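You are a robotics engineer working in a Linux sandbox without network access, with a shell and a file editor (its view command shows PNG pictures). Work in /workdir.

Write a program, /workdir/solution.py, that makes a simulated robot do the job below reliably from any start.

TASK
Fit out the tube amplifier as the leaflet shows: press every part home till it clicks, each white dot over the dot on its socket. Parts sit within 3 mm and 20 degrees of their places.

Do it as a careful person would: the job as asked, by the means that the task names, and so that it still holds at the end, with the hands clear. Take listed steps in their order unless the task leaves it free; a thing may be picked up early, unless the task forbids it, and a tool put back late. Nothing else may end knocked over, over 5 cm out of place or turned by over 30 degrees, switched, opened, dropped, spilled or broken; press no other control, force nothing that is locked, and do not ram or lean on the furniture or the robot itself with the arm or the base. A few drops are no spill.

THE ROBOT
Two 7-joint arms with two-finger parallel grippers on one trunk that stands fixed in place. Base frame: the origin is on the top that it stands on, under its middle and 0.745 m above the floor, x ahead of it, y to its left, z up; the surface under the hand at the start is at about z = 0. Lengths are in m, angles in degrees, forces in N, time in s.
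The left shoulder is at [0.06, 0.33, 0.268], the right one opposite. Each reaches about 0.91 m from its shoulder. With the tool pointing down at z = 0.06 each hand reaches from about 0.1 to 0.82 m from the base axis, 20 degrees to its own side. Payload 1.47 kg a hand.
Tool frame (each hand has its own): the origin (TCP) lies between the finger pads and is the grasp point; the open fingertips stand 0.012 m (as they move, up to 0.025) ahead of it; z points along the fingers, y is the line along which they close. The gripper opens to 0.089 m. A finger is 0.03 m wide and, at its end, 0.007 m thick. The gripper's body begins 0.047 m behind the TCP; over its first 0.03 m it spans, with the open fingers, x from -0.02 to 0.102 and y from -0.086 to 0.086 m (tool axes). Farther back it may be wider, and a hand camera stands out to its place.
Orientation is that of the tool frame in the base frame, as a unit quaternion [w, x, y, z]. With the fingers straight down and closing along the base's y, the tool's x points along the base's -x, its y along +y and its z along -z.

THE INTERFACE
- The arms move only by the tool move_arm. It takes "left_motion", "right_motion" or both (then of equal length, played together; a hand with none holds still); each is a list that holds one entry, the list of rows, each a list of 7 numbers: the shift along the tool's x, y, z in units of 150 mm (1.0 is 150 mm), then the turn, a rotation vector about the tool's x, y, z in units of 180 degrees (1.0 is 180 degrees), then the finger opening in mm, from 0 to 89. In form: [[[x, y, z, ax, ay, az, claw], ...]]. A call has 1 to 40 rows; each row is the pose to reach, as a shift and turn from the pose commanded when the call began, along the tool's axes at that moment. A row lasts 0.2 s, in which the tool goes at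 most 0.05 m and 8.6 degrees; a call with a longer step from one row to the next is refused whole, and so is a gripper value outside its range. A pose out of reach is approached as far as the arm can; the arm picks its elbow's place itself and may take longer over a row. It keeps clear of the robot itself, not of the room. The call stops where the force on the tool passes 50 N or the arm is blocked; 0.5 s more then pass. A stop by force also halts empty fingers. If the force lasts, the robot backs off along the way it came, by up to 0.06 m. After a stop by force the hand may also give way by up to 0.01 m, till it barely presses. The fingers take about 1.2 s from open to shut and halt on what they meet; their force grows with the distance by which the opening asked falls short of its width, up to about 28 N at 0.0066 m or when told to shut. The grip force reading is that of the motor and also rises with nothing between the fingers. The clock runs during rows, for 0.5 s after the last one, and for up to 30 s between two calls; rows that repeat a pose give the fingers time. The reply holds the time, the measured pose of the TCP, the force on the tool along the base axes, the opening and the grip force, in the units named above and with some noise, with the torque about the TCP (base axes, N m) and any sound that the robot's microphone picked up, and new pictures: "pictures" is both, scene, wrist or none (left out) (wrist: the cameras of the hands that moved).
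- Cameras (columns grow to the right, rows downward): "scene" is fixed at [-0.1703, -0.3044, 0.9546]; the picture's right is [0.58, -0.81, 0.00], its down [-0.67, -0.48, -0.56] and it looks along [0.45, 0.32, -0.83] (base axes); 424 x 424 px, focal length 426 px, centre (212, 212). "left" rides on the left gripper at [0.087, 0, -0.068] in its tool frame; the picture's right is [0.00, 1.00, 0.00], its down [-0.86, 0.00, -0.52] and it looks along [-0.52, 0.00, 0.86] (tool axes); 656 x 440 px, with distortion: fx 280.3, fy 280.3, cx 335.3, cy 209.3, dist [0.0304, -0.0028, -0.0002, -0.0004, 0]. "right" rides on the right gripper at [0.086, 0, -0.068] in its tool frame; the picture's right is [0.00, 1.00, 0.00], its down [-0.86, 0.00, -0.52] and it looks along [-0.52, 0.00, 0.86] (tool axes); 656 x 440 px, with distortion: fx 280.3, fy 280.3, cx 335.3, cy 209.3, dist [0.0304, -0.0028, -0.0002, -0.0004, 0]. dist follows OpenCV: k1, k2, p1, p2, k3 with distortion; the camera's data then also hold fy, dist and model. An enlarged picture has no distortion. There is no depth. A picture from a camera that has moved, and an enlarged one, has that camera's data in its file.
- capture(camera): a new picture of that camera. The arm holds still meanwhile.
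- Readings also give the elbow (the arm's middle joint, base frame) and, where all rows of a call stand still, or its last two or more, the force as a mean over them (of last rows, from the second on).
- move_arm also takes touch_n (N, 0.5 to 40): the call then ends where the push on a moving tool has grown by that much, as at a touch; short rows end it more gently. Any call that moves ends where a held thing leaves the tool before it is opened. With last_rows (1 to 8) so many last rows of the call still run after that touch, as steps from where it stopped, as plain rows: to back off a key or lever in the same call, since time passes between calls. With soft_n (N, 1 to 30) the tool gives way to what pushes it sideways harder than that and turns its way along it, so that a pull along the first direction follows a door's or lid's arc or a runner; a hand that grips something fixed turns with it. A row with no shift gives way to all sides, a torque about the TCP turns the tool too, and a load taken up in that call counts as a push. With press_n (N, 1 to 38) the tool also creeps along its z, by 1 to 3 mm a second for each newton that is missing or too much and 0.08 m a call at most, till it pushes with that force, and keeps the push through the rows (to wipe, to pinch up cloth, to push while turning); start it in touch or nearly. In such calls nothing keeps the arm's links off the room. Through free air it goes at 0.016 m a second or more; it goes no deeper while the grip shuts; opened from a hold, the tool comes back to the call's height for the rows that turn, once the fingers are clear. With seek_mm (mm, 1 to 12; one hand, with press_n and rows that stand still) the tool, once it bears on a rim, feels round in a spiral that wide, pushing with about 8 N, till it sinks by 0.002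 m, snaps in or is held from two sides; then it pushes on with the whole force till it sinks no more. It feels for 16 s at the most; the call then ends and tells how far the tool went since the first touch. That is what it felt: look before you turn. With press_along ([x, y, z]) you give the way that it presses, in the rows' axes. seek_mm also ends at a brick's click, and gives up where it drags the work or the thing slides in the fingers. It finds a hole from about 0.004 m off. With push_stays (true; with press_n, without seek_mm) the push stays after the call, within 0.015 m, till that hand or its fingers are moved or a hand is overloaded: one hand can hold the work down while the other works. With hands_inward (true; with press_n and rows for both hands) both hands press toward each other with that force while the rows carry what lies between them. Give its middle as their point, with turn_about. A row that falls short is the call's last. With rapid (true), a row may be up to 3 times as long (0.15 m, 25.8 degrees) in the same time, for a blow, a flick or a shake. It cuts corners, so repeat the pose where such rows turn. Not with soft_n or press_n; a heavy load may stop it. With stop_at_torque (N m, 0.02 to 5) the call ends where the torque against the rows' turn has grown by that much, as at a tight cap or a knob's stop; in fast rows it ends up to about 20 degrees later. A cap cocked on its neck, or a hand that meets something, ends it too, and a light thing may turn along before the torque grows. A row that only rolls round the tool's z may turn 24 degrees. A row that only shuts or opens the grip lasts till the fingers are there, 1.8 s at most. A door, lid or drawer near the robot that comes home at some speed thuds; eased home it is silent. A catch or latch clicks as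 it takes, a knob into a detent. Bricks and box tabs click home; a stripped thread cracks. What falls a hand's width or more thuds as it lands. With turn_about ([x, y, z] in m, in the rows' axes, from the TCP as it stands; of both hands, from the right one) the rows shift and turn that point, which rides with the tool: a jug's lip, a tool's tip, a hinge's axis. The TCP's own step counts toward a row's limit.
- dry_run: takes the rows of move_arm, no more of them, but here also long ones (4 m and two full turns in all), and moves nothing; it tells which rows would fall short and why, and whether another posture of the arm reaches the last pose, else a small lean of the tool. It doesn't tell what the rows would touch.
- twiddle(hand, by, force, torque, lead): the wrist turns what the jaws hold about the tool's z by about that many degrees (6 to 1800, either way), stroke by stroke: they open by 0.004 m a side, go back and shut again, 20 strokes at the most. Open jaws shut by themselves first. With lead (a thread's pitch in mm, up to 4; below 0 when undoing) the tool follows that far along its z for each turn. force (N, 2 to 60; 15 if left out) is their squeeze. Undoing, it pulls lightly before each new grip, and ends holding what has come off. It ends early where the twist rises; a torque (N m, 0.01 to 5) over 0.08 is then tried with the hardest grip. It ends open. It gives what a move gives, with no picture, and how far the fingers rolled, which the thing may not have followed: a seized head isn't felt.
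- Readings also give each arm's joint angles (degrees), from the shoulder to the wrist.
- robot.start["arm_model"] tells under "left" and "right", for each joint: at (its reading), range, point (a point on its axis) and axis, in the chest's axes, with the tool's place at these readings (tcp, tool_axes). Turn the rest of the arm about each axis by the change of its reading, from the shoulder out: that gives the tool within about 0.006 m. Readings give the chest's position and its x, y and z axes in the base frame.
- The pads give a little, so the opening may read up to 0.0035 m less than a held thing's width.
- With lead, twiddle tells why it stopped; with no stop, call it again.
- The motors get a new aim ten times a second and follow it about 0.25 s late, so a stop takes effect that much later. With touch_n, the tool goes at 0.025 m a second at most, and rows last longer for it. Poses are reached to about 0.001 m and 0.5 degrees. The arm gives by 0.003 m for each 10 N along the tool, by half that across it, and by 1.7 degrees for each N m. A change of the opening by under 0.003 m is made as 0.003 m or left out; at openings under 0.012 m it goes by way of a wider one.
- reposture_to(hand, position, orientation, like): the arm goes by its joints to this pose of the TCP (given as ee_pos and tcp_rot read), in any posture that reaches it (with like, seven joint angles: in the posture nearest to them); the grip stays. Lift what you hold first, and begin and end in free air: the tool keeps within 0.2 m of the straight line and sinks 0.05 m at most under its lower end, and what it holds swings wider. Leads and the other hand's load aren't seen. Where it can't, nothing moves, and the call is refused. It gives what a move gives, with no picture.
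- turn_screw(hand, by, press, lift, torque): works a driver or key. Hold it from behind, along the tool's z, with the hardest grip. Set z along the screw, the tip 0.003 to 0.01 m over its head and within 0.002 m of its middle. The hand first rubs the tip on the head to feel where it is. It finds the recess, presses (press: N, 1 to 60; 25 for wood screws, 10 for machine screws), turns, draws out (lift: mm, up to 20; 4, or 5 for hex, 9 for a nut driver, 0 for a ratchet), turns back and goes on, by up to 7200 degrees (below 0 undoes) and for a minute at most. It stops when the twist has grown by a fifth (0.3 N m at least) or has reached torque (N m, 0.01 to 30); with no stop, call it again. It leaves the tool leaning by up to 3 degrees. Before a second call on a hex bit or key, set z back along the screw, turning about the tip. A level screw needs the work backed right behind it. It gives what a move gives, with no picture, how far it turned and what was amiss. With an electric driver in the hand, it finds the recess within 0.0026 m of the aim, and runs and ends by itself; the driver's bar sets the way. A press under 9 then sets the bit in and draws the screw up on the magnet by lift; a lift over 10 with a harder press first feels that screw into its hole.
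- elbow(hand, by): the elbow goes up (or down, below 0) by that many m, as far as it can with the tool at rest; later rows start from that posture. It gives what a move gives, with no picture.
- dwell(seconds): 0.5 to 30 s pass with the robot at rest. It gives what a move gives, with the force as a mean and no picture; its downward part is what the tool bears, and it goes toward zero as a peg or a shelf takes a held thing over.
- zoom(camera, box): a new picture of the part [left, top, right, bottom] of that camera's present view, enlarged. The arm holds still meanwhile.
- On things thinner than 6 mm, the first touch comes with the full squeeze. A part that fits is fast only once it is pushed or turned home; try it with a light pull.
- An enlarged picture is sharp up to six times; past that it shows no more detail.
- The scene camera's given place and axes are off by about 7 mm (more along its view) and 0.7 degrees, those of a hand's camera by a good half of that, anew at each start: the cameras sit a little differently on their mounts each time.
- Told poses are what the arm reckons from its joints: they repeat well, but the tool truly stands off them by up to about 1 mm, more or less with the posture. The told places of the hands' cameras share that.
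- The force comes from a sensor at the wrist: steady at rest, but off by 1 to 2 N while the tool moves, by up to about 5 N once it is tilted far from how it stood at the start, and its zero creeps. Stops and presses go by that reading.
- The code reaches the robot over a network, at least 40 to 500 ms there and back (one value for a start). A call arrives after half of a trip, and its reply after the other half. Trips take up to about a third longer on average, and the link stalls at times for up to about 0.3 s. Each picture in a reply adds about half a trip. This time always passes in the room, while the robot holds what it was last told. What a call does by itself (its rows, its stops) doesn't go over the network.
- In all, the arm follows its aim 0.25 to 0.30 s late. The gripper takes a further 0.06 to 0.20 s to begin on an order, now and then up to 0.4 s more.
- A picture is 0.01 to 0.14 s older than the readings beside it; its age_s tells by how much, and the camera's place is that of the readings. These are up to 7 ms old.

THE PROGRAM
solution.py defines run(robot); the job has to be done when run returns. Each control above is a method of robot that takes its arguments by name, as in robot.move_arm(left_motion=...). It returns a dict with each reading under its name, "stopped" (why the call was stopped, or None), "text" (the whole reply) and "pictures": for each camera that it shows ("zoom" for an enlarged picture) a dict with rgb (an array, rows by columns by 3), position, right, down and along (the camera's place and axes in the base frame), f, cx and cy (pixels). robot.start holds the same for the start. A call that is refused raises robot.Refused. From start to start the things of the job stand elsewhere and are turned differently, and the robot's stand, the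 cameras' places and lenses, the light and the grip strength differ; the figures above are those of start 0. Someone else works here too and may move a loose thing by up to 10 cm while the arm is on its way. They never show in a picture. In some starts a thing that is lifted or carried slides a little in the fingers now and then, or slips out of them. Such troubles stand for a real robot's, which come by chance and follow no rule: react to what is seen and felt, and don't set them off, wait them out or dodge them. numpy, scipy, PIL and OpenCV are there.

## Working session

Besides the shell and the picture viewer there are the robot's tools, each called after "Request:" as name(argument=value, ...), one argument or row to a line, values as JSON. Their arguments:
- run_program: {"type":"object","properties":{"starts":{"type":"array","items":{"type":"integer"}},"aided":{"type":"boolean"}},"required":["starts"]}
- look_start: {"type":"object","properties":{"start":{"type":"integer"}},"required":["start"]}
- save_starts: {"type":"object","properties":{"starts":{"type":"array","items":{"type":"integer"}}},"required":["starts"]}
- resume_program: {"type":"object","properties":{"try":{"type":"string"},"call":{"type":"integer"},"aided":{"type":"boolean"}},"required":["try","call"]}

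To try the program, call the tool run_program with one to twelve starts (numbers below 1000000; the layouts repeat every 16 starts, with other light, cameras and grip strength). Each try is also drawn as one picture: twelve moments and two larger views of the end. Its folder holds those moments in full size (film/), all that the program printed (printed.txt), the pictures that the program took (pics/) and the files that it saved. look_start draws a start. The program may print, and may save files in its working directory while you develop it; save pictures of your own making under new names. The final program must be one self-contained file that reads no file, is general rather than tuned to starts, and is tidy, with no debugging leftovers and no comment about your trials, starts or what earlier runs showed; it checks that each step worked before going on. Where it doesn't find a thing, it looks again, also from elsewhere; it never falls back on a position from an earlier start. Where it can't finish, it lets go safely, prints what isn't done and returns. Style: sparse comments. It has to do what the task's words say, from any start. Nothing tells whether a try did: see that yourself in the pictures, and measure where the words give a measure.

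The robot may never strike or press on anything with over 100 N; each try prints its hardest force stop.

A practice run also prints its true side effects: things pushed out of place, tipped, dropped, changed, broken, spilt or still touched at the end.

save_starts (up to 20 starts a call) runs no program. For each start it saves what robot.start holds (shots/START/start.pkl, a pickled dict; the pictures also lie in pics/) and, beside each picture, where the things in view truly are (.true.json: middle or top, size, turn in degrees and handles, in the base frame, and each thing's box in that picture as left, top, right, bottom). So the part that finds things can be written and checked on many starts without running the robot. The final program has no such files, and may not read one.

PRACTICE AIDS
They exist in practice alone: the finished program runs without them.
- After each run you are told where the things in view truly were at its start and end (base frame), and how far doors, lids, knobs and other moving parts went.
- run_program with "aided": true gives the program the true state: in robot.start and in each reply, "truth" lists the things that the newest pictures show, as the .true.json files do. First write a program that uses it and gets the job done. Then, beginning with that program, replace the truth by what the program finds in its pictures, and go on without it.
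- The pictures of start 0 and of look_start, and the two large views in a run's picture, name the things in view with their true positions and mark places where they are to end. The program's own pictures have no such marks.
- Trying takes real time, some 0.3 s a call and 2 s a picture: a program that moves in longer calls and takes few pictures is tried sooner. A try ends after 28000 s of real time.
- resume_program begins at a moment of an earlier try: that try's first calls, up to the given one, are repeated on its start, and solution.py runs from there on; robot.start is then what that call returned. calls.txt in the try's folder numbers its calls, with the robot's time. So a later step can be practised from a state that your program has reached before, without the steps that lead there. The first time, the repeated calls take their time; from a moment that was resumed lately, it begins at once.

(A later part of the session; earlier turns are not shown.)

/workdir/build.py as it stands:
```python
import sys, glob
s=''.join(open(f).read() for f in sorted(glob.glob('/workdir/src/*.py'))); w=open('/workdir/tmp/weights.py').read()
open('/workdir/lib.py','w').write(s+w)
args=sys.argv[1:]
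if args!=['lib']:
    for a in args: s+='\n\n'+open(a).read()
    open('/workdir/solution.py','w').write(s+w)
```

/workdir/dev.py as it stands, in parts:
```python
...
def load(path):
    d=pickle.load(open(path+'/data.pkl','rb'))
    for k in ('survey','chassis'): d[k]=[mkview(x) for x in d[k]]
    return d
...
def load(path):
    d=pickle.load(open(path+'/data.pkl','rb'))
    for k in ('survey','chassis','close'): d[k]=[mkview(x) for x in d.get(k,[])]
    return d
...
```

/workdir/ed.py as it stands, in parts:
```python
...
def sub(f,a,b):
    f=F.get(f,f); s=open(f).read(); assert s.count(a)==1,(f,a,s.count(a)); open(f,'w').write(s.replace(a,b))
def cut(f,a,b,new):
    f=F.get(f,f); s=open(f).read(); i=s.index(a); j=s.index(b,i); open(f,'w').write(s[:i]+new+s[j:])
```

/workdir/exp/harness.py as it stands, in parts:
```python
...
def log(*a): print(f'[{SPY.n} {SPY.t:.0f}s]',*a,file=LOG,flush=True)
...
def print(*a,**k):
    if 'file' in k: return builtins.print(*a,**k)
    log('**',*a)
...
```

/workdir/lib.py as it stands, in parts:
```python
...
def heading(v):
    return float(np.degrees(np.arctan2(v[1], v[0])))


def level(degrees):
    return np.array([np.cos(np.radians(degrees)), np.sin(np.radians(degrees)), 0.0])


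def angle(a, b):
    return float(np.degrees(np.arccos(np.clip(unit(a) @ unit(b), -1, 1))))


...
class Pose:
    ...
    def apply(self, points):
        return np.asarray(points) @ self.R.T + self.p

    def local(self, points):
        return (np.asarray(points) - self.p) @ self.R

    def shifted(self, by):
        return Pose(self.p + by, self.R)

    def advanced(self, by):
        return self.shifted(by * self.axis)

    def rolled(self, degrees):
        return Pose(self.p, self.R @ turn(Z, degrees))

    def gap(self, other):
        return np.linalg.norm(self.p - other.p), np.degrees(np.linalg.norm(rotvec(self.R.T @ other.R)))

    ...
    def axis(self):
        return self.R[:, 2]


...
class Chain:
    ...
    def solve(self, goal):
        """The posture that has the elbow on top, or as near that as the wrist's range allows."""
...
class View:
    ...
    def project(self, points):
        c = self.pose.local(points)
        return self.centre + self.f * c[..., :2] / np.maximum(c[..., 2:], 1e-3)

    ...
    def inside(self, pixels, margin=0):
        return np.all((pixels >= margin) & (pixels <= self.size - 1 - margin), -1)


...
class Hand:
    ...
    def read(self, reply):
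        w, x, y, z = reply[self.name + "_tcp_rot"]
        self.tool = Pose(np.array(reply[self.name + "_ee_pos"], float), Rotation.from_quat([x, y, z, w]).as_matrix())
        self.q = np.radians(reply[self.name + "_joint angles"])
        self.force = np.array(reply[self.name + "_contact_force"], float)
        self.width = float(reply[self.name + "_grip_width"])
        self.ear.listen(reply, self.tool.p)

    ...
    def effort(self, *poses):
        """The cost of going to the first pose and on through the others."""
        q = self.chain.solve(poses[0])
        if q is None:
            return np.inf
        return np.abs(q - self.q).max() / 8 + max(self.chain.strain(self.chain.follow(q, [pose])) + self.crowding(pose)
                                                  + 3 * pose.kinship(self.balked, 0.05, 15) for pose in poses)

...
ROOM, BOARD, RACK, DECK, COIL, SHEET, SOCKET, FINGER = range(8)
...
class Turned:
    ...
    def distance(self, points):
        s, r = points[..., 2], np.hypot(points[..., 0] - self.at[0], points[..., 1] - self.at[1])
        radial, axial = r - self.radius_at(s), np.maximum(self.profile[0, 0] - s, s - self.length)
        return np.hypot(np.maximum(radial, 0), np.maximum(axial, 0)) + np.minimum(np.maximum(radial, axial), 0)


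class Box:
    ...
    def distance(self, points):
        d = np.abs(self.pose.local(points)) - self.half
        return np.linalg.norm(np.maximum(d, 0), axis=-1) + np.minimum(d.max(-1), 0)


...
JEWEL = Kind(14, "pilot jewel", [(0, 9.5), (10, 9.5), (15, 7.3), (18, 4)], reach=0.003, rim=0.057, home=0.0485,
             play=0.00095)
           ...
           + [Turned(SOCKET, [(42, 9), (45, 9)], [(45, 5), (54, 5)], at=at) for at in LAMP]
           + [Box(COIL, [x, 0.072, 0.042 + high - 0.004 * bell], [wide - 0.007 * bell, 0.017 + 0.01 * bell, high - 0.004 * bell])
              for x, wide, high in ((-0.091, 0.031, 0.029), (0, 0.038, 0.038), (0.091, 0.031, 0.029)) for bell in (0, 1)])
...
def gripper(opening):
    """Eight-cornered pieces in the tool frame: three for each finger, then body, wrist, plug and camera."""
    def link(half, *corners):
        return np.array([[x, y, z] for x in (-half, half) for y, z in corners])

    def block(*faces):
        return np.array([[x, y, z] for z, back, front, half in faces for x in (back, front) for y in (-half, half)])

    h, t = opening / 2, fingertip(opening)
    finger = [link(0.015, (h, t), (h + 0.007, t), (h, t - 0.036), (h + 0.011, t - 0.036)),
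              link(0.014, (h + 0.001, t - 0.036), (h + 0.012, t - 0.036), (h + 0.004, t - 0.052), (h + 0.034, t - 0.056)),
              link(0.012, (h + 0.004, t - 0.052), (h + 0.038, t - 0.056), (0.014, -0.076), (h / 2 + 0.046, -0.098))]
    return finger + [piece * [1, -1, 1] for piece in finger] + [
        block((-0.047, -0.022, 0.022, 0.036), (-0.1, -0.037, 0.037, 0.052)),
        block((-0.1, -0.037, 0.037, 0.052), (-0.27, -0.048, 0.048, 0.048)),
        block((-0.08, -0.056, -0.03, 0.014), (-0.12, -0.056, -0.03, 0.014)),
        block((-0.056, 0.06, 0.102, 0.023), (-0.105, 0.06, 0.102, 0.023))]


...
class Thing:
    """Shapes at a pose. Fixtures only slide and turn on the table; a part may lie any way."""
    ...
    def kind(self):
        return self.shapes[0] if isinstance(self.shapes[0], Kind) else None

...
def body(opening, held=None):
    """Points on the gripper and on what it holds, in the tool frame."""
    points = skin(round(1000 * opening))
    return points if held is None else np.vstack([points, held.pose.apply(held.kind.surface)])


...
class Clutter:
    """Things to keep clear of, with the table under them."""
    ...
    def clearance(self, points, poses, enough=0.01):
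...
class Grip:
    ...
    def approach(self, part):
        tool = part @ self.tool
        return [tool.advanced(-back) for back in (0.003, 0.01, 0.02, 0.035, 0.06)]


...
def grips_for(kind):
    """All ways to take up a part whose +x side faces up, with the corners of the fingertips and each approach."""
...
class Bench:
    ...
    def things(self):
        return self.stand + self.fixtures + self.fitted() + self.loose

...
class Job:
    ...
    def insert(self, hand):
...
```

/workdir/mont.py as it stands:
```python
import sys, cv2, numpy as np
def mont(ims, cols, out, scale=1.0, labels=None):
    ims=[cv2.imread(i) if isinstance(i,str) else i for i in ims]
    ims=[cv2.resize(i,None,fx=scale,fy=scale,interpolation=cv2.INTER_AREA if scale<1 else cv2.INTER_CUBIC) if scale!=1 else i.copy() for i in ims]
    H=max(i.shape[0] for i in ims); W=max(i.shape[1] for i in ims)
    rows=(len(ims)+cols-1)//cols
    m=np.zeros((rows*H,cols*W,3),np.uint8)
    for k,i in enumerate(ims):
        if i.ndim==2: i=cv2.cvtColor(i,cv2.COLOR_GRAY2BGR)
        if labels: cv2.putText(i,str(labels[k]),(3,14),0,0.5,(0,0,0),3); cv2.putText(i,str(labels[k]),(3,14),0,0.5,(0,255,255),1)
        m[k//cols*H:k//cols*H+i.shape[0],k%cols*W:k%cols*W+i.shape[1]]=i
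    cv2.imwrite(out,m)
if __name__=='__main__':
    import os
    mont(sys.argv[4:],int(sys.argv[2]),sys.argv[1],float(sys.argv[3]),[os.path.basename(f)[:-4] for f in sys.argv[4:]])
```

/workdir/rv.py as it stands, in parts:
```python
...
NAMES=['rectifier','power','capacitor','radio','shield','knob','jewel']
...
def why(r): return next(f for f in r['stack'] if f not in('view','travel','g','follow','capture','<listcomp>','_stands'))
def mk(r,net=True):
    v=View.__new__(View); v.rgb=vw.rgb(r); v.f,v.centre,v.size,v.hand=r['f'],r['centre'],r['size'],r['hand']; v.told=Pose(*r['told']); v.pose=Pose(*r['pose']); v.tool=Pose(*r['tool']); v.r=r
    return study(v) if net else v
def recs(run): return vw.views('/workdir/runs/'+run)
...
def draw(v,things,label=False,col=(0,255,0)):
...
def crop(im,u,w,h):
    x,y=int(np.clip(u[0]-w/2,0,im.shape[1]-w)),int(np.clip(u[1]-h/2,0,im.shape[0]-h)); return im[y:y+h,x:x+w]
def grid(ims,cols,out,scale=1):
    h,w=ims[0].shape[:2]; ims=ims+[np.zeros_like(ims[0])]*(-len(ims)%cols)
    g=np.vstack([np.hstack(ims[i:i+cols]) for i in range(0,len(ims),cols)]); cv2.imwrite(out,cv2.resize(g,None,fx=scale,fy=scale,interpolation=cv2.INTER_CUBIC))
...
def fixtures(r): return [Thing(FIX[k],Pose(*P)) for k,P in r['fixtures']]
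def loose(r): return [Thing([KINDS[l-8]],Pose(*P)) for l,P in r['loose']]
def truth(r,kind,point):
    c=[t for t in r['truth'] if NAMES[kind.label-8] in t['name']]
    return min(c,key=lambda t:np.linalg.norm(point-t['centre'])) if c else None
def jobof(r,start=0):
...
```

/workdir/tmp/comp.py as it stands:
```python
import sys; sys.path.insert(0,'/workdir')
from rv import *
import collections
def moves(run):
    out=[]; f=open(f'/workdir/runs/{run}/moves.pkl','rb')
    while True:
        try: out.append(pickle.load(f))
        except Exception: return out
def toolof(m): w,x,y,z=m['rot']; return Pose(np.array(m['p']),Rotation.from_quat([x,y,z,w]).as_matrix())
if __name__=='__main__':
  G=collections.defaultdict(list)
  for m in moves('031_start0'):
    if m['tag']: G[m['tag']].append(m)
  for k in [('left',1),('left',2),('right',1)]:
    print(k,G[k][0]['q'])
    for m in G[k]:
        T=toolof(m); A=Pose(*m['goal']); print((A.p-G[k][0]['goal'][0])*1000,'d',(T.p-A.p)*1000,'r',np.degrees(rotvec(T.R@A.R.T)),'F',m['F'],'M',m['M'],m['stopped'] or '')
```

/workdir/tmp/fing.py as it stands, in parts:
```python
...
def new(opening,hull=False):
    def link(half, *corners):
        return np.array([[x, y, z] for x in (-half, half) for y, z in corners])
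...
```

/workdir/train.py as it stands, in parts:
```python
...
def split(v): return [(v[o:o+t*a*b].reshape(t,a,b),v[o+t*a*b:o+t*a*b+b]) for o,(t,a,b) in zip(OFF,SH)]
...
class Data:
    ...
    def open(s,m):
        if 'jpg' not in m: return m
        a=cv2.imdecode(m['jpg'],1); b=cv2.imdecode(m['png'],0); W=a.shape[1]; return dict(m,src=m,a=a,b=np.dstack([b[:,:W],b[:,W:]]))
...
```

View /workdir/tmp/o.png

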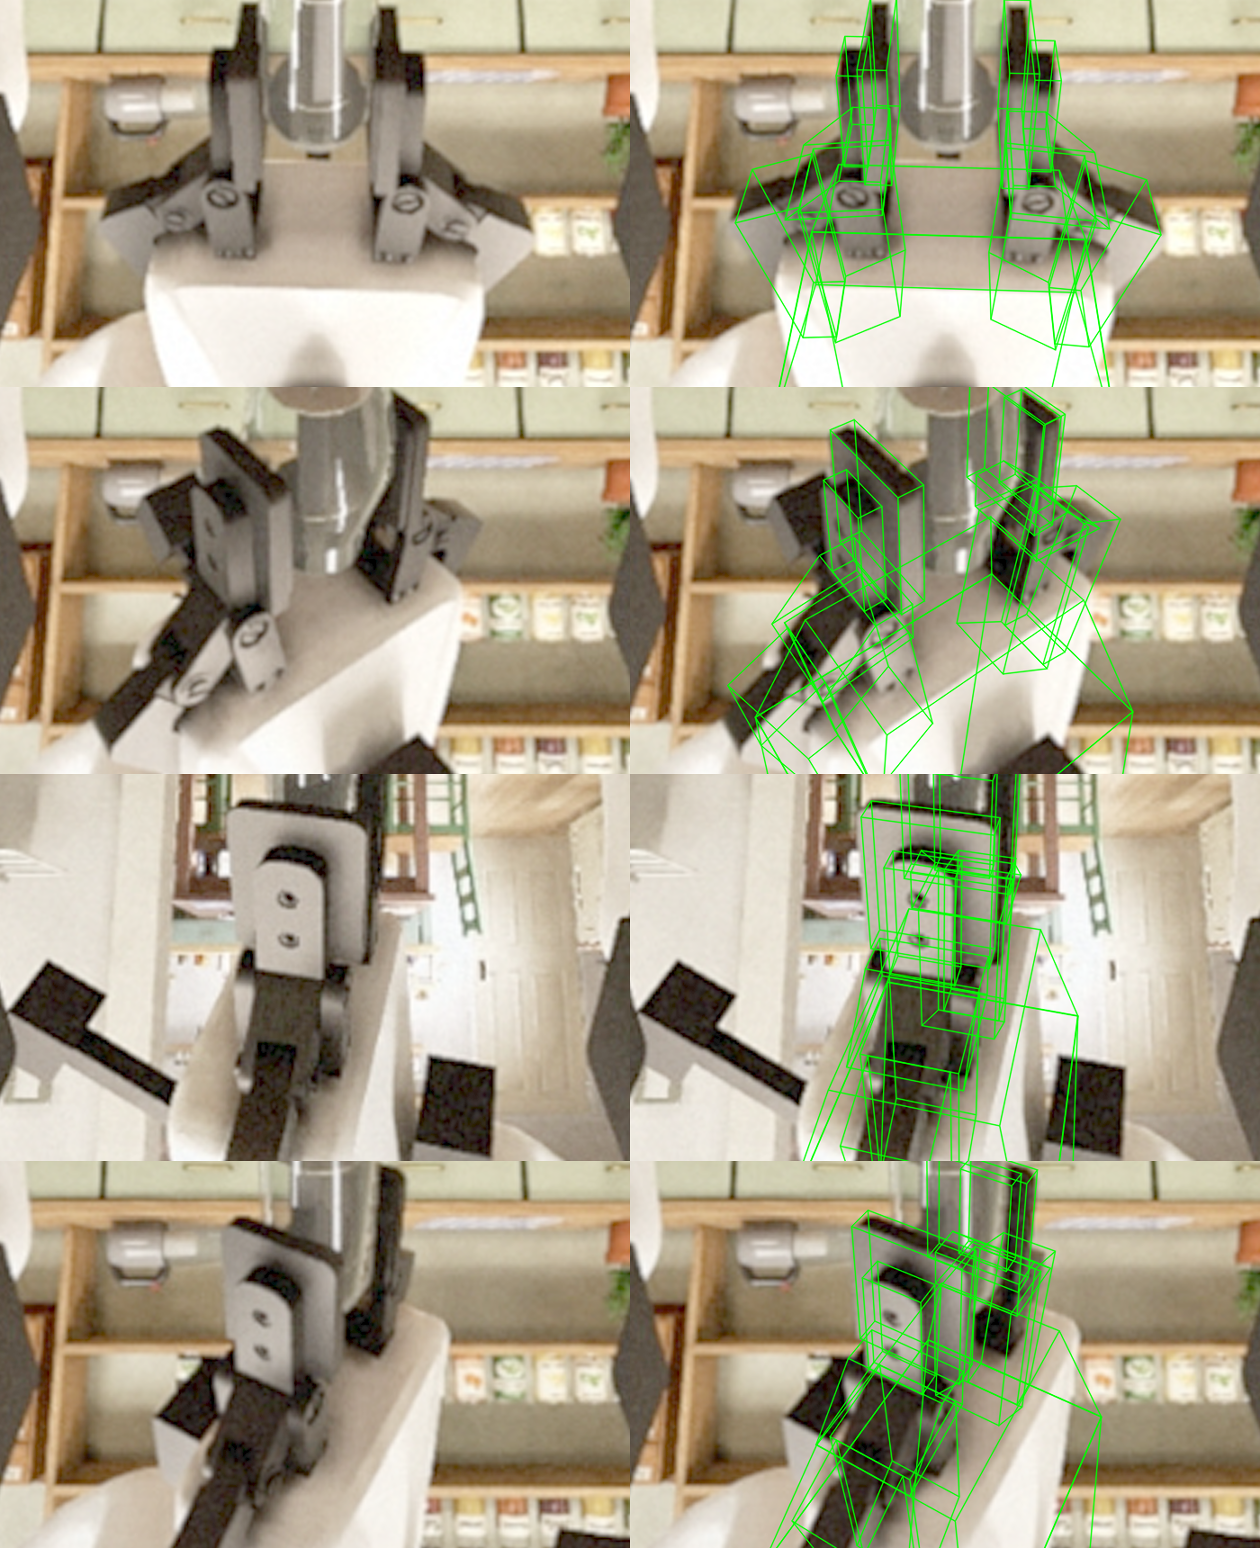

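```bash
cd /workdir; export OMP_NUM_THREADS=1; cat > tmp/fing2.py <<'EOF'
from fing import *
import glob
def pts(model,w):
    out=[]
    for k,piece in enumerate(model(w)):
        c=piece.reshape(2,2,2,3); n=[2+int(np.linalg.norm(np.diff(c,axis=j),axis=-1).max()/.004) for j in range(3)]
        g=np.einsum("ia,jb,kc,abcd->ijkd",*[np.linspace([1,0],[0,1],m) for m in n],c); o=np.ones(n,bool); o[1:-1,1:-1,1:-1]=False; out.append(np.c_[g[o],np.full(o.sum(),k)])
    return np.vstack(out)
rows=[]
for d in sorted(glob.glob('/workdir/runs/03[34]_*')):
    run=d.split('/')[-1]; M=moves(run); R=[r for r in recs(run) if why(r)=='take']; log=open(d+'/log.txt').read()
    met=[int(l[1:].split()[0]) for l in log.split('\n') if 'fingers met' in l]
    for r in R:
        ms=[m for m in M if r['n']<m['n']<=r['n']+2 and m['hand']==r['hand']]
        if not ms or ms[0]['n']!=r['n']+1: continue
        G=Pose(*ms[0]['goal']).advanced(.008)
        if abs(G.gap(Pose(*r['tool']))[0]-.055)>.006: continue
        bad=any(r['n']<n<=r['n']+3 for n in met); w=ms[0]['w']
        L=loose(r); tgt=min(L,key=lambda p:p.distance(G.apply(Z*.015))); things=fixtures(r)+[p for p in L if p is not tgt]
        res=[]
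        for model in (old,new,lambda w:new(w,True)):
            P=pts(model,w); best=(1,0,0)
            for back in (.003,.012,.025):
                W=G.advanced(-back).apply(P[:,:3])
                for j,t in enumerate(things):
                    if np.linalg.norm((t.middle-G.p)[:2])>.4: continue
                    dd=t.distance(W); i=dd.argmin()
                    if dd[i]<best[0]: best=(dd[i],int(P[i,3]),j if j<4 else t.kind.name)
            res.append(best)
        rows.append((run[-3:],r['n'],bad,tgt.kind.name,[round(1000*b[0],1) for b in res],res[1][1:],res[2][1:]))
for x in rows:
    if x[2] or x[4][2]<0.5: print(*[[float(k) for k in y] if isinstance(y,list) else y for y in x])
print(len(rows))
EOF
cd tmp; python3 fing2.py
```

```text
102 138 False shield [4.9, 3.4, 0.2] (1, 'shield') (1, 'shield')
102 506 True shield [2.9, -2.1, -2.1] (1, 'shield') (1, 'shield')
105 376 True pilot jewel [4.0, 4.4, 4.4] (5, 'knob') (5, 'knob')
105 396 True pilot jewel [4.2, 4.2, 4.2] (0, 1) (0, 1)
105 790 True knob [4.7, -0.4, -0.7] (6, 'shield') (6, 'shield')
105 840 True knob [4.1, -1.0, -1.2] (1, 'shield') (1, 'shield')
105 911 False knob [4.3, -0.8, -1.0] (6, 'shield') (6, 'shield')
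107 106 True shield [2.8, -1.4, -2.4] (6, 'shield') (6, 'shield')
107 778 False small tube [4.5, -0.4, -0.4] (6, 'shield') (6, 'shield')
116 234 True pilot jewel [5.4, 5.4, 5.4] (13, 'power tube') (13, 'power tube')
116 666 False knob [4.5, 0.3, 0.3] (6, 'shield') (6, 'shield')
116 784 False knob [3.4, -0.4, -0.4] (1, 'small tube') (1, 'small tube')
t97 172 True pilot jewel [6.7, 1.2, 1.2] (4, 0) (4, 0)
t97 346 False pilot jewel [3.7, -0.6, -0.6] (9, 0) (9, 0)
t97 499 True knob [4.9, -0.6, -0.6] (9, 0) (9, 0)
t97 704 True knob [4.7, -0.8, -0.8] (9, 0) (9, 0)
t98 535 True knob [7.0, 7.0, 7.0] (5, 1) (5, 1)
t99 320 False knob [5.1, 2.3, -0.3] (1, 0) (1, 0)
t99 692 False knob [5.0, 1.8, -1.4] (1, 0) (1, 0)
128 432 False capacitor [1.9, 0.9, -3.5] (1, 0) (1, 0)
130 736 False small tube [0.2, 0.2, 0.2] (10, 0) (10, 0)
130 1018 True shield [7.0, 7.0, 7.0] (5, 1) (5, 1)
132 1150 True small tube [1.6, 1.6, 1.6] (5, 0) (5, 0)
132 1167 True small tube [3.6, -0.1, -0.1] (9, 0) (9, 0)
132 1211 True small tube [4.4, -2.1, -2.1] (9, 0) (9, 0)
134 731 False small tube [4.5, 2.3, 0.3] (6, 'shield') (6, 'shield')
135 583 True capacitor [1.7, 1.7, 1.7] (5, 2) (5, 2)
135 599 True capacitor [3.1, 2.0, 2.0] (1, 0) (1, 0)
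135 833 True small tube [6.9, 1.3, 1.3] (9, 0) (9, 0)
135 852 True small tube [6.7, 1.2, 1.2] (4, 0) (4, 0)
135 869 True small tube [2.8, -4.2, -4.2] (9, 0) (9, 0)
135 886 True small tube [2.6, -4.5, -4.5] (4, 0) (4, 0)
135 926 True small tube [11.8, 4.1, 4.1] (9, 0) (9, 0)
135 943 True small tube [11.8, 4.1, 4.1] (9, 0) (9, 0)
135 959 True small tube [11.3, 3.7, 3.7] (4, 0) (4, 0)
135 974 True small tube [6.5, 0.7, 0.7] (4, 3) (4, 3)
135 993 True small tube [10.7, 3.0, 3.0] (9, 0) (9, 0)
135 1008 True small tube [13.0, 5.3, 5.3] (4, 0) (4, 0)
136 367 False power tube [2.2, -1.7, -2.2] (6, 0) (6, 0)
136 686 True small tube [4.6, 0.4, 0.4] (4, 0) (4, 0)
136 880 False shield [-0.1, -0.1, -0.1] (12, 0) (12, 0)
136 1095 True knob [4.5, 4.5, 4.5] (0, 1) (0, 1)
137 754 False shield [7.8, 2.2, 0.4] (1, 'shield') (1, 'shield')
137 1081 True knob [2.2, 1.2, -4.1] (1, 0) (1, 0)
139 673 True small tube [4.1, -1.5, -2.9] (6, 'shield') (6, 'shield')
139 689 True small tube [2.3, -2.3, -4.6] (1, 'shield') (1, 'shield')
139 704 True small tube [3.9, -0.4, -0.5] (6, 'shield') (6, 'shield')
139 722 True small tube [1.6, -2.9, -4.8] (6, 'shield') (6, 'shield')
140 251 True power tube [3.6, -1.0, -3.1] (6, 0) (6, 0)
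140 339 False power tube [5.3, 1.7, -1.8] (1, 0) (1, 0)
143 1168 True knob [4.7, 4.7, 4.7] (0, 1) (0, 1)
143 1184 True knob [3.6, 3.6, 3.6] (5, 1) (5, 1)
515
```

```bash
cd /workdir; export OMP_NUM_THREADS=1; cat > tmp/fing3.py <<'EOF'
from fing import *
exec(open('fing2.py').read().split('rows=[]')[0].split('import glob')[1])
BIG=[Box(COIL,[x,.072,.042+high],[wide,.027,high]) for x,wide,high in ((-0.091,0.031,0.029),(0,0.038,0.038),(0.091,0.031,0.029))]
for run,ns in (('034_start135',(833,852,869,886,926,943,959,974,993,1008)),('034_start136',(686,880)),('034_start132',(1150,1167,1211)),('033_start97',(172,346,499,704))):
    M=moves(run); R={r['n']:r for r in recs(run)}
    for n in ns:
        r=R[n]; ms=[m for m in M if n<m['n']<=n+2]; G=Pose(*ms[0]['goal']).advanced(.008); P=pts(new,ms[0]['w']); C=fixtures(r)[0]; B=Thing(BIG,C.pose)
        m=ms[0] if ms[0]['stopped'] else ms[1]; T=toolof(m); W=G.apply(P[:,:3]); i=C.distance(W).argmin()
        print(run[-3:],n,'short %.0f'%(1000*T.gap(G)[0]),'nearest',C.pose.local(W[i])*1000,'two',np.array([1000*C.distance(Q.apply(P[:,:3])).min() for Q in (T,T.advanced(.007),G)]),'one',np.array([1000*B.distance(Q.apply(P[:,:3])).min() for Q in (T,T.advanced(.007),G)]))
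for run,ns in (('034_start143',(1168,1184)),('034_start136',(1095,)),('034_start130',(1018,)),('033_start98',(535,)),('033_start105',(376,396)),('033_start116',(234,))):
    M=moves(run); R={r['n']:r for r in recs(run)}
    for n in ns:
        ms=[m for m in M if n<m['n']<=n+2]; G=Pose(*ms[0]['goal']).advanced(.008); r=R[n]; tgt=min(loose(r),key=lambda p:p.distance(G.apply(Z*.015))); t=truth(r,tgt.kind,tgt.middle)
        print(run[-3:],n,G.p*1000,[(round(1000*toolof(m).gap(G)[0]),m['F'],(m['stopped'] or '')[:60]) for m in ms],tgt.middle*1000,round(tgt.tilt),t and (t['centre'],t['tilt']))
EOF
cd tmp; python3 fing3.py | cut -c1-330
```

```text
135 833 short 6 nearest [115.1  99.5  85.8] two [2.9 1.1 0.6] one [2.8 1.  0.4]
135 852 short 7 nearest [98.7 99.4 84.7] two [3.3 1.5 0.4] one [3.3 1.5 0.4]
135 869 short 22 nearest [108.   94.4  74.2] two [ 3.  -1.6 -4.6] one [-0.8 -1.6 -4.6]
135 886 short 24 nearest [90.3 94.2 71.3] two [ 2.8 -1.9 -4.8] one [-1.1 -1.9 -4.8]
135 926 short 10 nearest [104.8 103.2  67.2] two [6.7 6.6 4.2] one [6.7 6.6 4.2]
135 943 short 13 nearest [ 83.5 103.1  70.8] two [7.  6.9 4.1] one [7.  6.9 4.1]
135 959 short 23 nearest [106.5 102.8  68.1] two [4.  4.  3.8] one [4.  4.  3.8]
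135 974 short 5 nearest [102.7 121.4  86.3] two [23.8 22.  22.4] one [23.8 22.  22.4]
135 993 short 24 nearest [115.1 102.   66.8] two [4.2 4.  3. ] one [3.8 3.8 3. ]
135 1008 short 26 nearest [ 70.8 104.3  64.5] two [6.1 6.  5.3] one [6.1 6.  5.3]
136 686 short 6 nearest [-30.9  98.1  83.2] two [ 2.4  0.9 -0.1] one [-0.7 -2.2 -2.8]
136 880 short 3 nearest [-16.4  98.9 107.2] two [ 0.4  0.4 -0.1] one [ 0.3  0.3 -0.3]
132 1150 short 3 nearest [-100.3  104.8   21.5] two [ 1.6 -2.6 -0.2] one [10.4 10.4 10.6]
132 1167 short 5 nearest [-105.5   97.6   87. ] two [ 0.9 -2.  -1.4] one [ 0.9 -2.  -1.4]
132 1211 short 15 nearest [-103.6   96.5   77.1] two [ 1.2  0.3 -2.5] one [ 1.1  0.3 -2.5]
t97 172 short 16 nearest [109.9 100.9  68.2] two [2.4 2.8 1.9] one [2.4 2.8 1.9]
t97 346 short 2 nearest [-23.1  97.7  68. ] two [ 0.1 -1.4 -1.3] one [ 0.1 -1.4 -1.3]
t97 499 short 32 nearest [-105.2  102.5   95.3] two [0.1 1.2 4.9] one [0.1 1.2 0.7]
t97 704 short 33 nearest [-105.1  102.3   95.3] two [-0.2  0.3  4.7] one [-0.9  0.3  0.7]
143 1168 [ 188.3 -276.1   35.2] [(41, [0.0, -0.9, 1.8], 'stopped in row 5 (right hand): the force on the tool changed'), (71, [0.3, 0.1, 0.9], '')] [ 184.4 -282.8   13.4] 29 ([0.183, -0.284, 0.013], 33)
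143 1184 [ 188.9 -274.8   34.7] [(50, [0.3, 0.1, 1.6], 'stopped in row 3 (right hand): the force on the tool changed'), (80, [0.3, 0.3, 1.3], '')] [ 184.1 -282.9   14. ] 34 ([0.183, -0.284, 0.013], 33)
136 1095 [ 183.5 -300.6   40.1] [(8, [-0.1, -0.9, -0.3], ''), (8, [-0.1, -0.8, -0.3], '')] [ 177.9 -291.8   18.5] 0 ([0.178, -0.291, 0.019], 0)
130 1018 [ 276.  -235.1   44.3] [(23, [0.1, -0.7, 0.1], 'stopped in row 9 (left hand): the force on the tool changed '), (54, [0.1, 0.2, -0.4], '')] [ 289.2 -227.8   24.8] 93 ([0.289, -0.229, 0.024], 91)
t98 535 [ 228.8 -316.3   37.9] [(48, [-0.7, -0.2, 0.7], 'stopped in row 3 (left hand): the arm was blocked (arm near '), (79, [-1.4, -0.8, 0.3], '')] [ 228.  -316.9   18.5] 0 ([0.229, -0.317, 0.019], 0)
105 376 [349.  -80.2  39.6] [(16, [0.6, -1.1, 1.4], 'stopped in row 11 (right hand): the force on the tool change'), (45, [0.5, -1.0, 0.4], '')] [350.6 -80.8  20. ] 87 None
105 396 [348.3 -79.8  39.3] [(17, [0.6, -0.9, 0.0], 'stopped in row 10 (right hand): the force on the tool change'), (47, [0.8, -1.0, -0.2], '')] [350.4 -80.7  19.8] 88 None
116 234 [418.3 146.3  29.8] [(52, [0.3, 0.0, 0.0], 'stopped in row 3 (left hand): the force on the tool changed '), (83, [0.6, 0.6, 0.5], '')] [420.  141.8   9.5] 94 None
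```

```bash
cd /workdir; export OMP_NUM_THREADS=1; cp -r src tmp/src_ctx12
cat > tmp/fing4.py <<'EOF'
from fing import *
exec(open('fing2.py').read().split('rows=[]')[0].split('import glob')[1])
ims=[]
for run,ns in (('034_start143',(1168,1184)),('034_start136',(1095,)),('034_start130',(1018,)),('033_start98',(535,)),('033_start116',(234,))):
    M=moves(run); R={r['n']:r for r in recs(run)}
    for n in ns:
        m=[m for m in M if n<m['n']<=n+2][0]; T=toolof(m); P=pts(new,m['w']); W=T.advanced(.003).apply(P[:,:3]); d=np.linalg.norm((W-[.06,-.33,0])[:,:2],axis=1); i=d.argmin()
        print(run[-3:],n,m['hand'],'r %.0f'%(1000*d[i]),'piece',P[i,3],'z %.0f'%(1000*W[i,2]),'bearing %.0f'%heading(W[i]-[.06,-.33,0]),np.round(m['q']),(m['stopped'] or '')[20:200])
        r=R[n]; ims.append(cv2.resize(draw(mk(r,False),fixtures(r)+loose(r)),None,fx=.7,fy=.7))
grid(ims,3,'o.png')
EOF
cd tmp; python3 fing4.py | cut -c1-300; grep -n "jewel" ../runs/034_start140/log.txt | cut -c1-150 | head -20
```

```text
143 1168 right r 133 piece 0.0 z 58 bearing 16 [ 34. -24.   0. 168.  -7.  62.  18.] ght hand): the force on the tool changed by as much as was asked; the commanded pose now lies on the row's line, as far along as the tool got
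143 1184 right r 100 piece 13.0 z 175 bearing 28 [  37.  -18.   -2.  162.   -8.   66. -160.] ght hand): the force on the tool changed by as much as was asked; the commanded pose now lies on the row's line, as far along as the tool got
136 1095 right r 79 piece 9.0 z 84 bearing -14 [ -18.  -30.    1.  179.   22.   58. -158.] 
130 1018 left r 157 piece 13.0 z 143 bearing 19 [  60.   44.    4.   79.   12.   66. -102.] ft hand): the force on the tool changed by as much as was asked; the commanded pose now lies on the row's line, as far along as the tool got
t98 535 left r 102 piece 4.0 z 123 bearing 3 [ 71.  48.   7.  70.  -6.  62. -14.] ft hand): the arm was blocked (arm near the other arm); the commanded pose is now the measured one
116 234 left r 560 piece 9.0 z 113 bearing 59 [ 23.  -5.  -0. 155.  60.  21.  79.] ft hand): the force on the tool changed by as much as was asked; the commanded pose now lies on the row's line, as far along as the tool got
360:[1134 2041s] fetch pilot jewel
363:[1140 2051s] ** Setback: there is no room to grip the pilot jewel
364:[1140 2051s] fetch pilot jewel
367:[1149 2072s] ** Setback: there is no room to grip the pilot jewel
368:[1149 2072s] fetch pilot jewel
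371:[1157 2087s] ** Setback: there is no room to grip the pilot jewel
372:[1157 2087s] fetch pilot jewel
373:[1157 2087s] ** Setback: no loose pilot jewel is in sight
376:[1196 2150s] fetch pilot jewel
379:[1204 2167s] ** Setback: there is no room to grip the pilot jewel
380:[1205 2170s] fetch pilot jewel
381:[1205 2170s] ** Setback: no loose pilot jewel is in sight
385:[1241 2227s] fetch pilot jewel
386:[1241 2227s] ** Setback: no loose pilot jewel is in sight
392:[1279 2292s] fetch pilot jewel
393:[1279 2292s] ** Setback: no loose pilot jewel is in sight
397:[1315 2349s] fetch pilot jewel
398:[1315 2349s] ** Setback: no loose pilot jewel is in sight
402:[1351 2406s] fetch pilot jewel
405:[1357 2420s] ** Setback: there is no room to grip the pilot jewel
```

View /workdir/tmp/o.png

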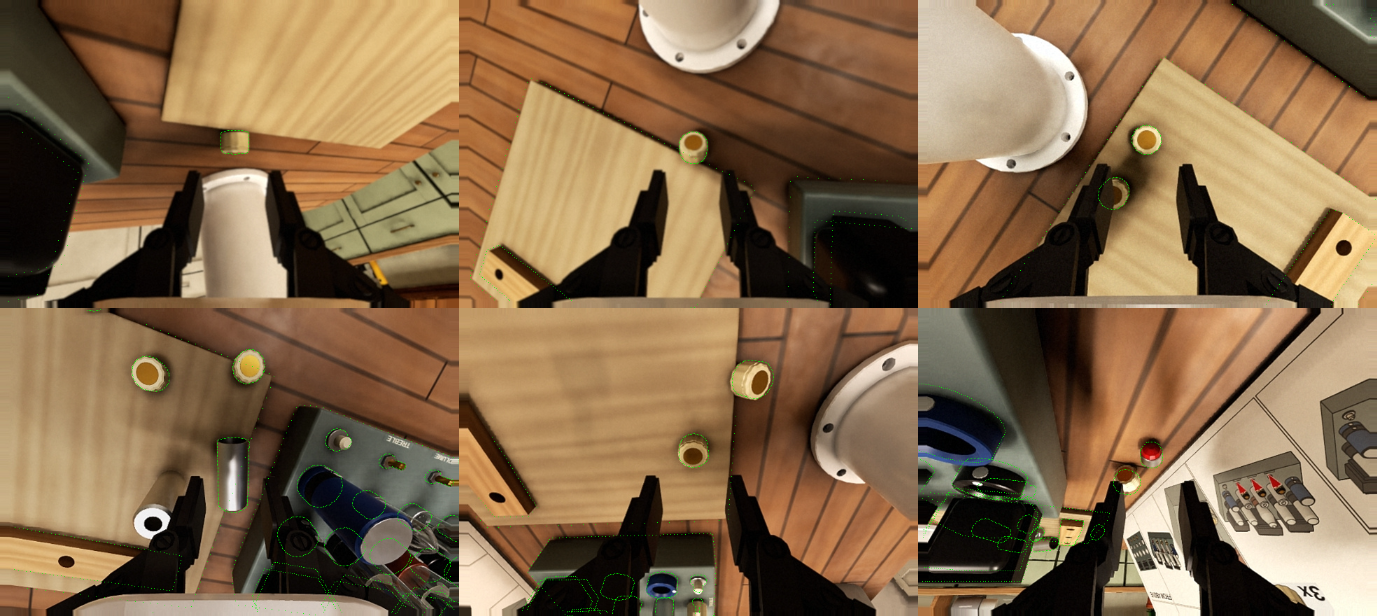

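```bash
cd /workdir; export OMP_NUM_THREADS=1; python3 - <<'EOF'
from ed import *
sub('C','"""Eight-cornered pieces in the tool frame: three for each finger, then body, wrist, plug and camera."""','"""Eight-cornered pieces in the tool frame: four for each finger, then body, wrist, plug and camera."""')
cut('C','    finger = [link(0.015','    return finger +','''    knuckle = (0.035, -0.091) + np.array([[1.05, 0.42], [-0.42, 1.05]]) @ (h - 0.009, t + 0.030)
    finger = [link(0.015, (h, t), (h + 0.007, t), (h, t - 0.039), (h + 0.007, t - 0.039)),
              link(0.008, (h + 0.007, t - 0.008), (h + 0.0135, t - 0.008), (h + 0.007, t - 0.039), (h + 0.0135, t - 0.039)),
              link(0.014, (h + 0.003, t - 0.039), (h + 0.014, t - 0.039), (h + 0.003, t - 0.052), (h + 0.031, t - 0.052)),
              link(0.012, (h + 0.003, t - 0.052), knuckle, (0.014, -0.076), (0.047, -0.098))]
''')
cut('C','           + [Box(COIL','PLANK =','''           + [Box(COIL, [x, 0.072, 0.042 + high], [wide, 0.028, high])
              for x, wide, high in ((-0.091, 0.031, 0.029), (0, 0.038, 0.038), (0.091, 0.031, 0.029))])
''')
EOF
cat ed.py; python3 build.py lib; cat > tmp/j12.py <<'EOF'
import sys; sys.path.insert(0,'/workdir')
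from rv import *
for k in range(16):
    L=pickle.load(open(f'/workdir/tmp/lab{k}.pkl','rb'))
    print(k,[(NAMES[l['kind']],round(1000*min(np.linalg.norm(np.array(l['c'][:2])-[.06,s*.33]) for s in(1,-1)))) for l in L if min(np.linalg.norm(np.array(l['c'][:2])-[.06,s*.33]) for s in(1,-1))<.16])
R=[r for r in recs('034_start140')]
for r in R[::12]+R[-1:]:
    print(r['n'],[(t['centre'],t['tilt']) for t in r['truth'] if 'jewel' in t['name']],[(p.middle*1000).round() for p in loose(r) if p.kind is JEWEL])
EOF
python3 tmp/j12.py
```

```text
F={k[0].upper():f'/workdir/src/{k}.py' for k in('a_base','b_arm','c_shapes','d_sight','e_grips','f_bench','g_job')}
def sub(f,a,b):
    f=F.get(f,f); s=open(f).read(); assert s.count(a)==1,(f,a,s.count(a)); open(f,'w').write(s.replace(a,b))
def cut(f,a,b,new):
    f=F.get(f,f); s=open(f).read(); i=s.index(a); j=s.index(b,i); open(f,'w').write(s[:i]+new+s[j:])
0 []
1 [('knob', 133)]
2 [('knob', 132)]
3 [('knob', 144), ('jewel', 122)]
4 [('knob', 123)]
5 []
6 [('jewel', 132), ('knob', 127), ('knob', 143)]
7 [('knob', 150), ('knob', 154), ('jewel', 149)]
8 [('rectifier', 135), ('knob', 124), ('knob', 120), ('jewel', 154)]
9 []
10 [('knob', 135), ('jewel', 131)]
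11 [('knob', 139)]
12 [('rectifier', 141), ('jewel', 110)]
13 []
14 []
15 [('knob', 132)]
3 [] []
28 [] []
72 [] [array([127., 416.,   9.])]
128 [] [array([127., 416.,   9.])]
182 [] [array([127., 416.,   9.])]
244 [] [array([127., 416.,   9.])]
293 [] [array([127., 416.,   9.])]
350 [] [array([127., 416.,   9.])]
402 [] [array([127., 416.,   9.])]
444 [] [array([127., 416.,   9.])]
507 [] [array([129., 417.,  13.])]
571 [] [array([129., 417.,  13.])]
649 [] [array([129., 417.,  13.])]
719 [] [array([129., 417.,  13.])]
778 [] [array([129., 417.,  13.])]
844 [] [array([129., 417.,  13.])]
909 [] [array([129., 417.,  13.])]
1044 [] [array([129., 417.,  13.])]
1140 [] [array([129., 417.,  13.])]
1174 [] [array([128., 418.,   9.])]
1204 [] [array([131., 417.,  12.])]
1231 [] [array([128., 418.,   9.])]
1255 [] [array([130., 417.,  13.])]
1283 [] [array([130., 417.,  13.])]
1309 [] [array([130., 417.,  13.])]
1334 [] [array([131., 417.,  12.])]
1362 [] [array([129., 417.,   9.])]
1388 [] [array([129., 417.,   9.])]
1396 [] [array([129., 417.,   9.])]
```

```bash
cd /workdir; export OMP_NUM_THREADS=1; cat > tmp/j12.py <<'EOF'
import sys; sys.path.insert(0,'/workdir')
from rv import *
R=[r for r in recs('034_start140')]
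print([l for l in pickle.load(open('/workdir/tmp/lab12.pkl','rb')) if l['kind']==6])
V=[r for r in R if 1134<r['n']<=1158 and why(r)=='look']
ims=[]
for r in V[:4]:
    v=mk(r,False); p=[p for p in loose(r) if p.kind is JEWEL][0]; ims.append(crop(draw(v,fixtures(r)+loose(r)),v.project(p.middle),300,220))
grid(ims,4,'/workdir/tmp/o.png',1.3)
r=[r for r in R if r['n']>1140][0]; J=jobof(r,140); p=[p for p in J.bench.loose if p.kind is JEWEL][0]; print(p.middle*1000,p.tilt,heading(p.pose.axis))
h=J.hands[0]
p.pose=p.pose.rolled(heading(p.pose.R[2])); grips,tips,ways=grips_for(JEWEL); C=Clutter([t for t in J.bench.things() if t is not p]); out=[]
for g in grips:
    T=p.pose@g.tool
    if T.axis[2]>-.55 or g.opening-g.width<.015: continue
    c=C.clearance(body(g.opening),g.approach(p.pose),.01)
    if c<-.002: continue
    es=[h.effort(P) for P in (T.advanced(-.06),T,T.shifted(Z*.2))]
    if es[1]<np.inf: out.append((round(g.cost,1),round(angle(T.axis,-Z)),round(heading(T.axis)),round(heading(T.R[:,0])),round(c*1000,1),np.round(es,1),np.degrees(h.chain.solve(T)).round()))
for o in sorted(out,key=lambda o:-o[4])[:25]: print(*o)
print(len(out))
EOF
python3 tmp/j12.py
```

```text
[{'kind': 6, 'c': array([0.1, 0.4, 0. ]), 'tilt': 0, 'az': np.float64(0.0), 'score': np.float64(0.7862523917458126), 'true': array([0.1, 0.4, 0. ]), 'yaw': 0}]
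[129.1 417.2   9. ] 0.0 62.20600520588148
4.4 30 175 -5 -0.2 [0.1 0.6 0.1] [-25. -22.   0. 178. -18.  52. -15.]
4.4 30 175 175 -0.2 [0.6 1.1 0.3] [-25. -22.   0. 178. -18.  52. 165.]
4.2 50 -49 -49 -1.1 [1.2 3.4 0.4] [ -11.   -6.  -93.  168.   20.   58. -168.]
3.9 30 175 -5 -1.1 [0.1 0.7 0.1] [-25. -22.   0. 178. -18.  52. -15.]
3.9 30 175 175 -1.1 [0.6 1.1 0.3] [-25. -22.   0. 178. -18.  52. 165.]
5.3 30 175 -5 -1.2 [0.1 0.6 0.1] [-24. -23.   0. 178. -18.  53. -15.]
5.3 30 175 175 -1.2 [0.6 1.1 0.3] [-24. -23.   0. 178. -18.  53. 165.]
4.3 30 175 -5 -1.4 [0.1 0.6 0.1] [-25. -21.   0. 178. -18.  52. -14.]
4.3 30 175 175 -1.4 [0.6 1.1 0.3] [-25. -21.   0. 178. -18.  52. 166.]
4.2 50 175 175 -1.6 [2.2 1.7 0.5] [ 40.   8. -54. 162. -11.  61. 168.]
5.0 30 175 -5 -1.8 [0.1 0.6 0.1] [-24. -21.   0. 178. -18.  52. -14.]
5.0 30 175 175 -1.8 [0.6 1.1 0.3] [-24. -21.   0. 178. -18.  52. 166.]
12
```

View /workdir/tmp/o.png

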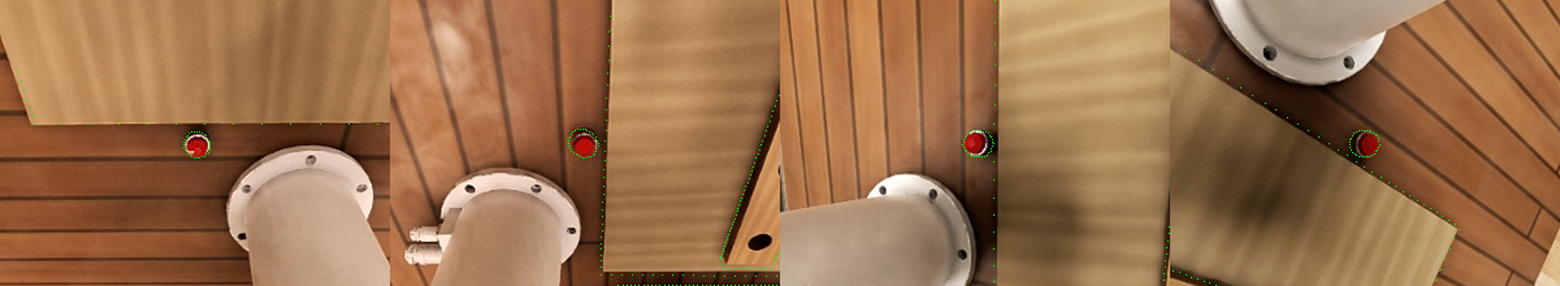

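```bash
cd /workdir; export OMP_NUM_THREADS=1; cat > tmp/ped.py <<'EOF'
import sys; sys.path.insert(0,'/workdir')
from rv import *
R=[r for r in recs('034_start140')]
base=Pose(np.array([.06,.33,0])); c=[]
for r in R:
    if why(r) not in('look','sweep','take'): continue
    v=mk(r,False); u=v.project(base.apply([[0,0,0],[0,0,.12],[0,0,.2]])); c.append((v.inside(u,30).sum()+np.linalg.norm(u[0]-u[1])/1000,r))
c.sort(key=lambda t:-t[0]); ims=[]
for _,r in c[:24:6]:
    v=mk(r,False); im=np.ascontiguousarray(v.rgb[...,::-1])
    for z,rad in ((0,.063),(.012,.063),(.02,.048),(.06,.048),(.1,.048),(.14,.048),(.18,.048),(.22,.048)):
        for u in v.project(base.apply([rad*level(a)+z*Z for a in range(0,360,6)])):
            if v.inside(u): im[int(u[1]),int(u[0])]=(0,0,255)
    ims.append(im)
grid(ims,2,'/workdir/tmp/o.png')
EOF
python3 tmp/ped.py
```

```text
(no output)
```

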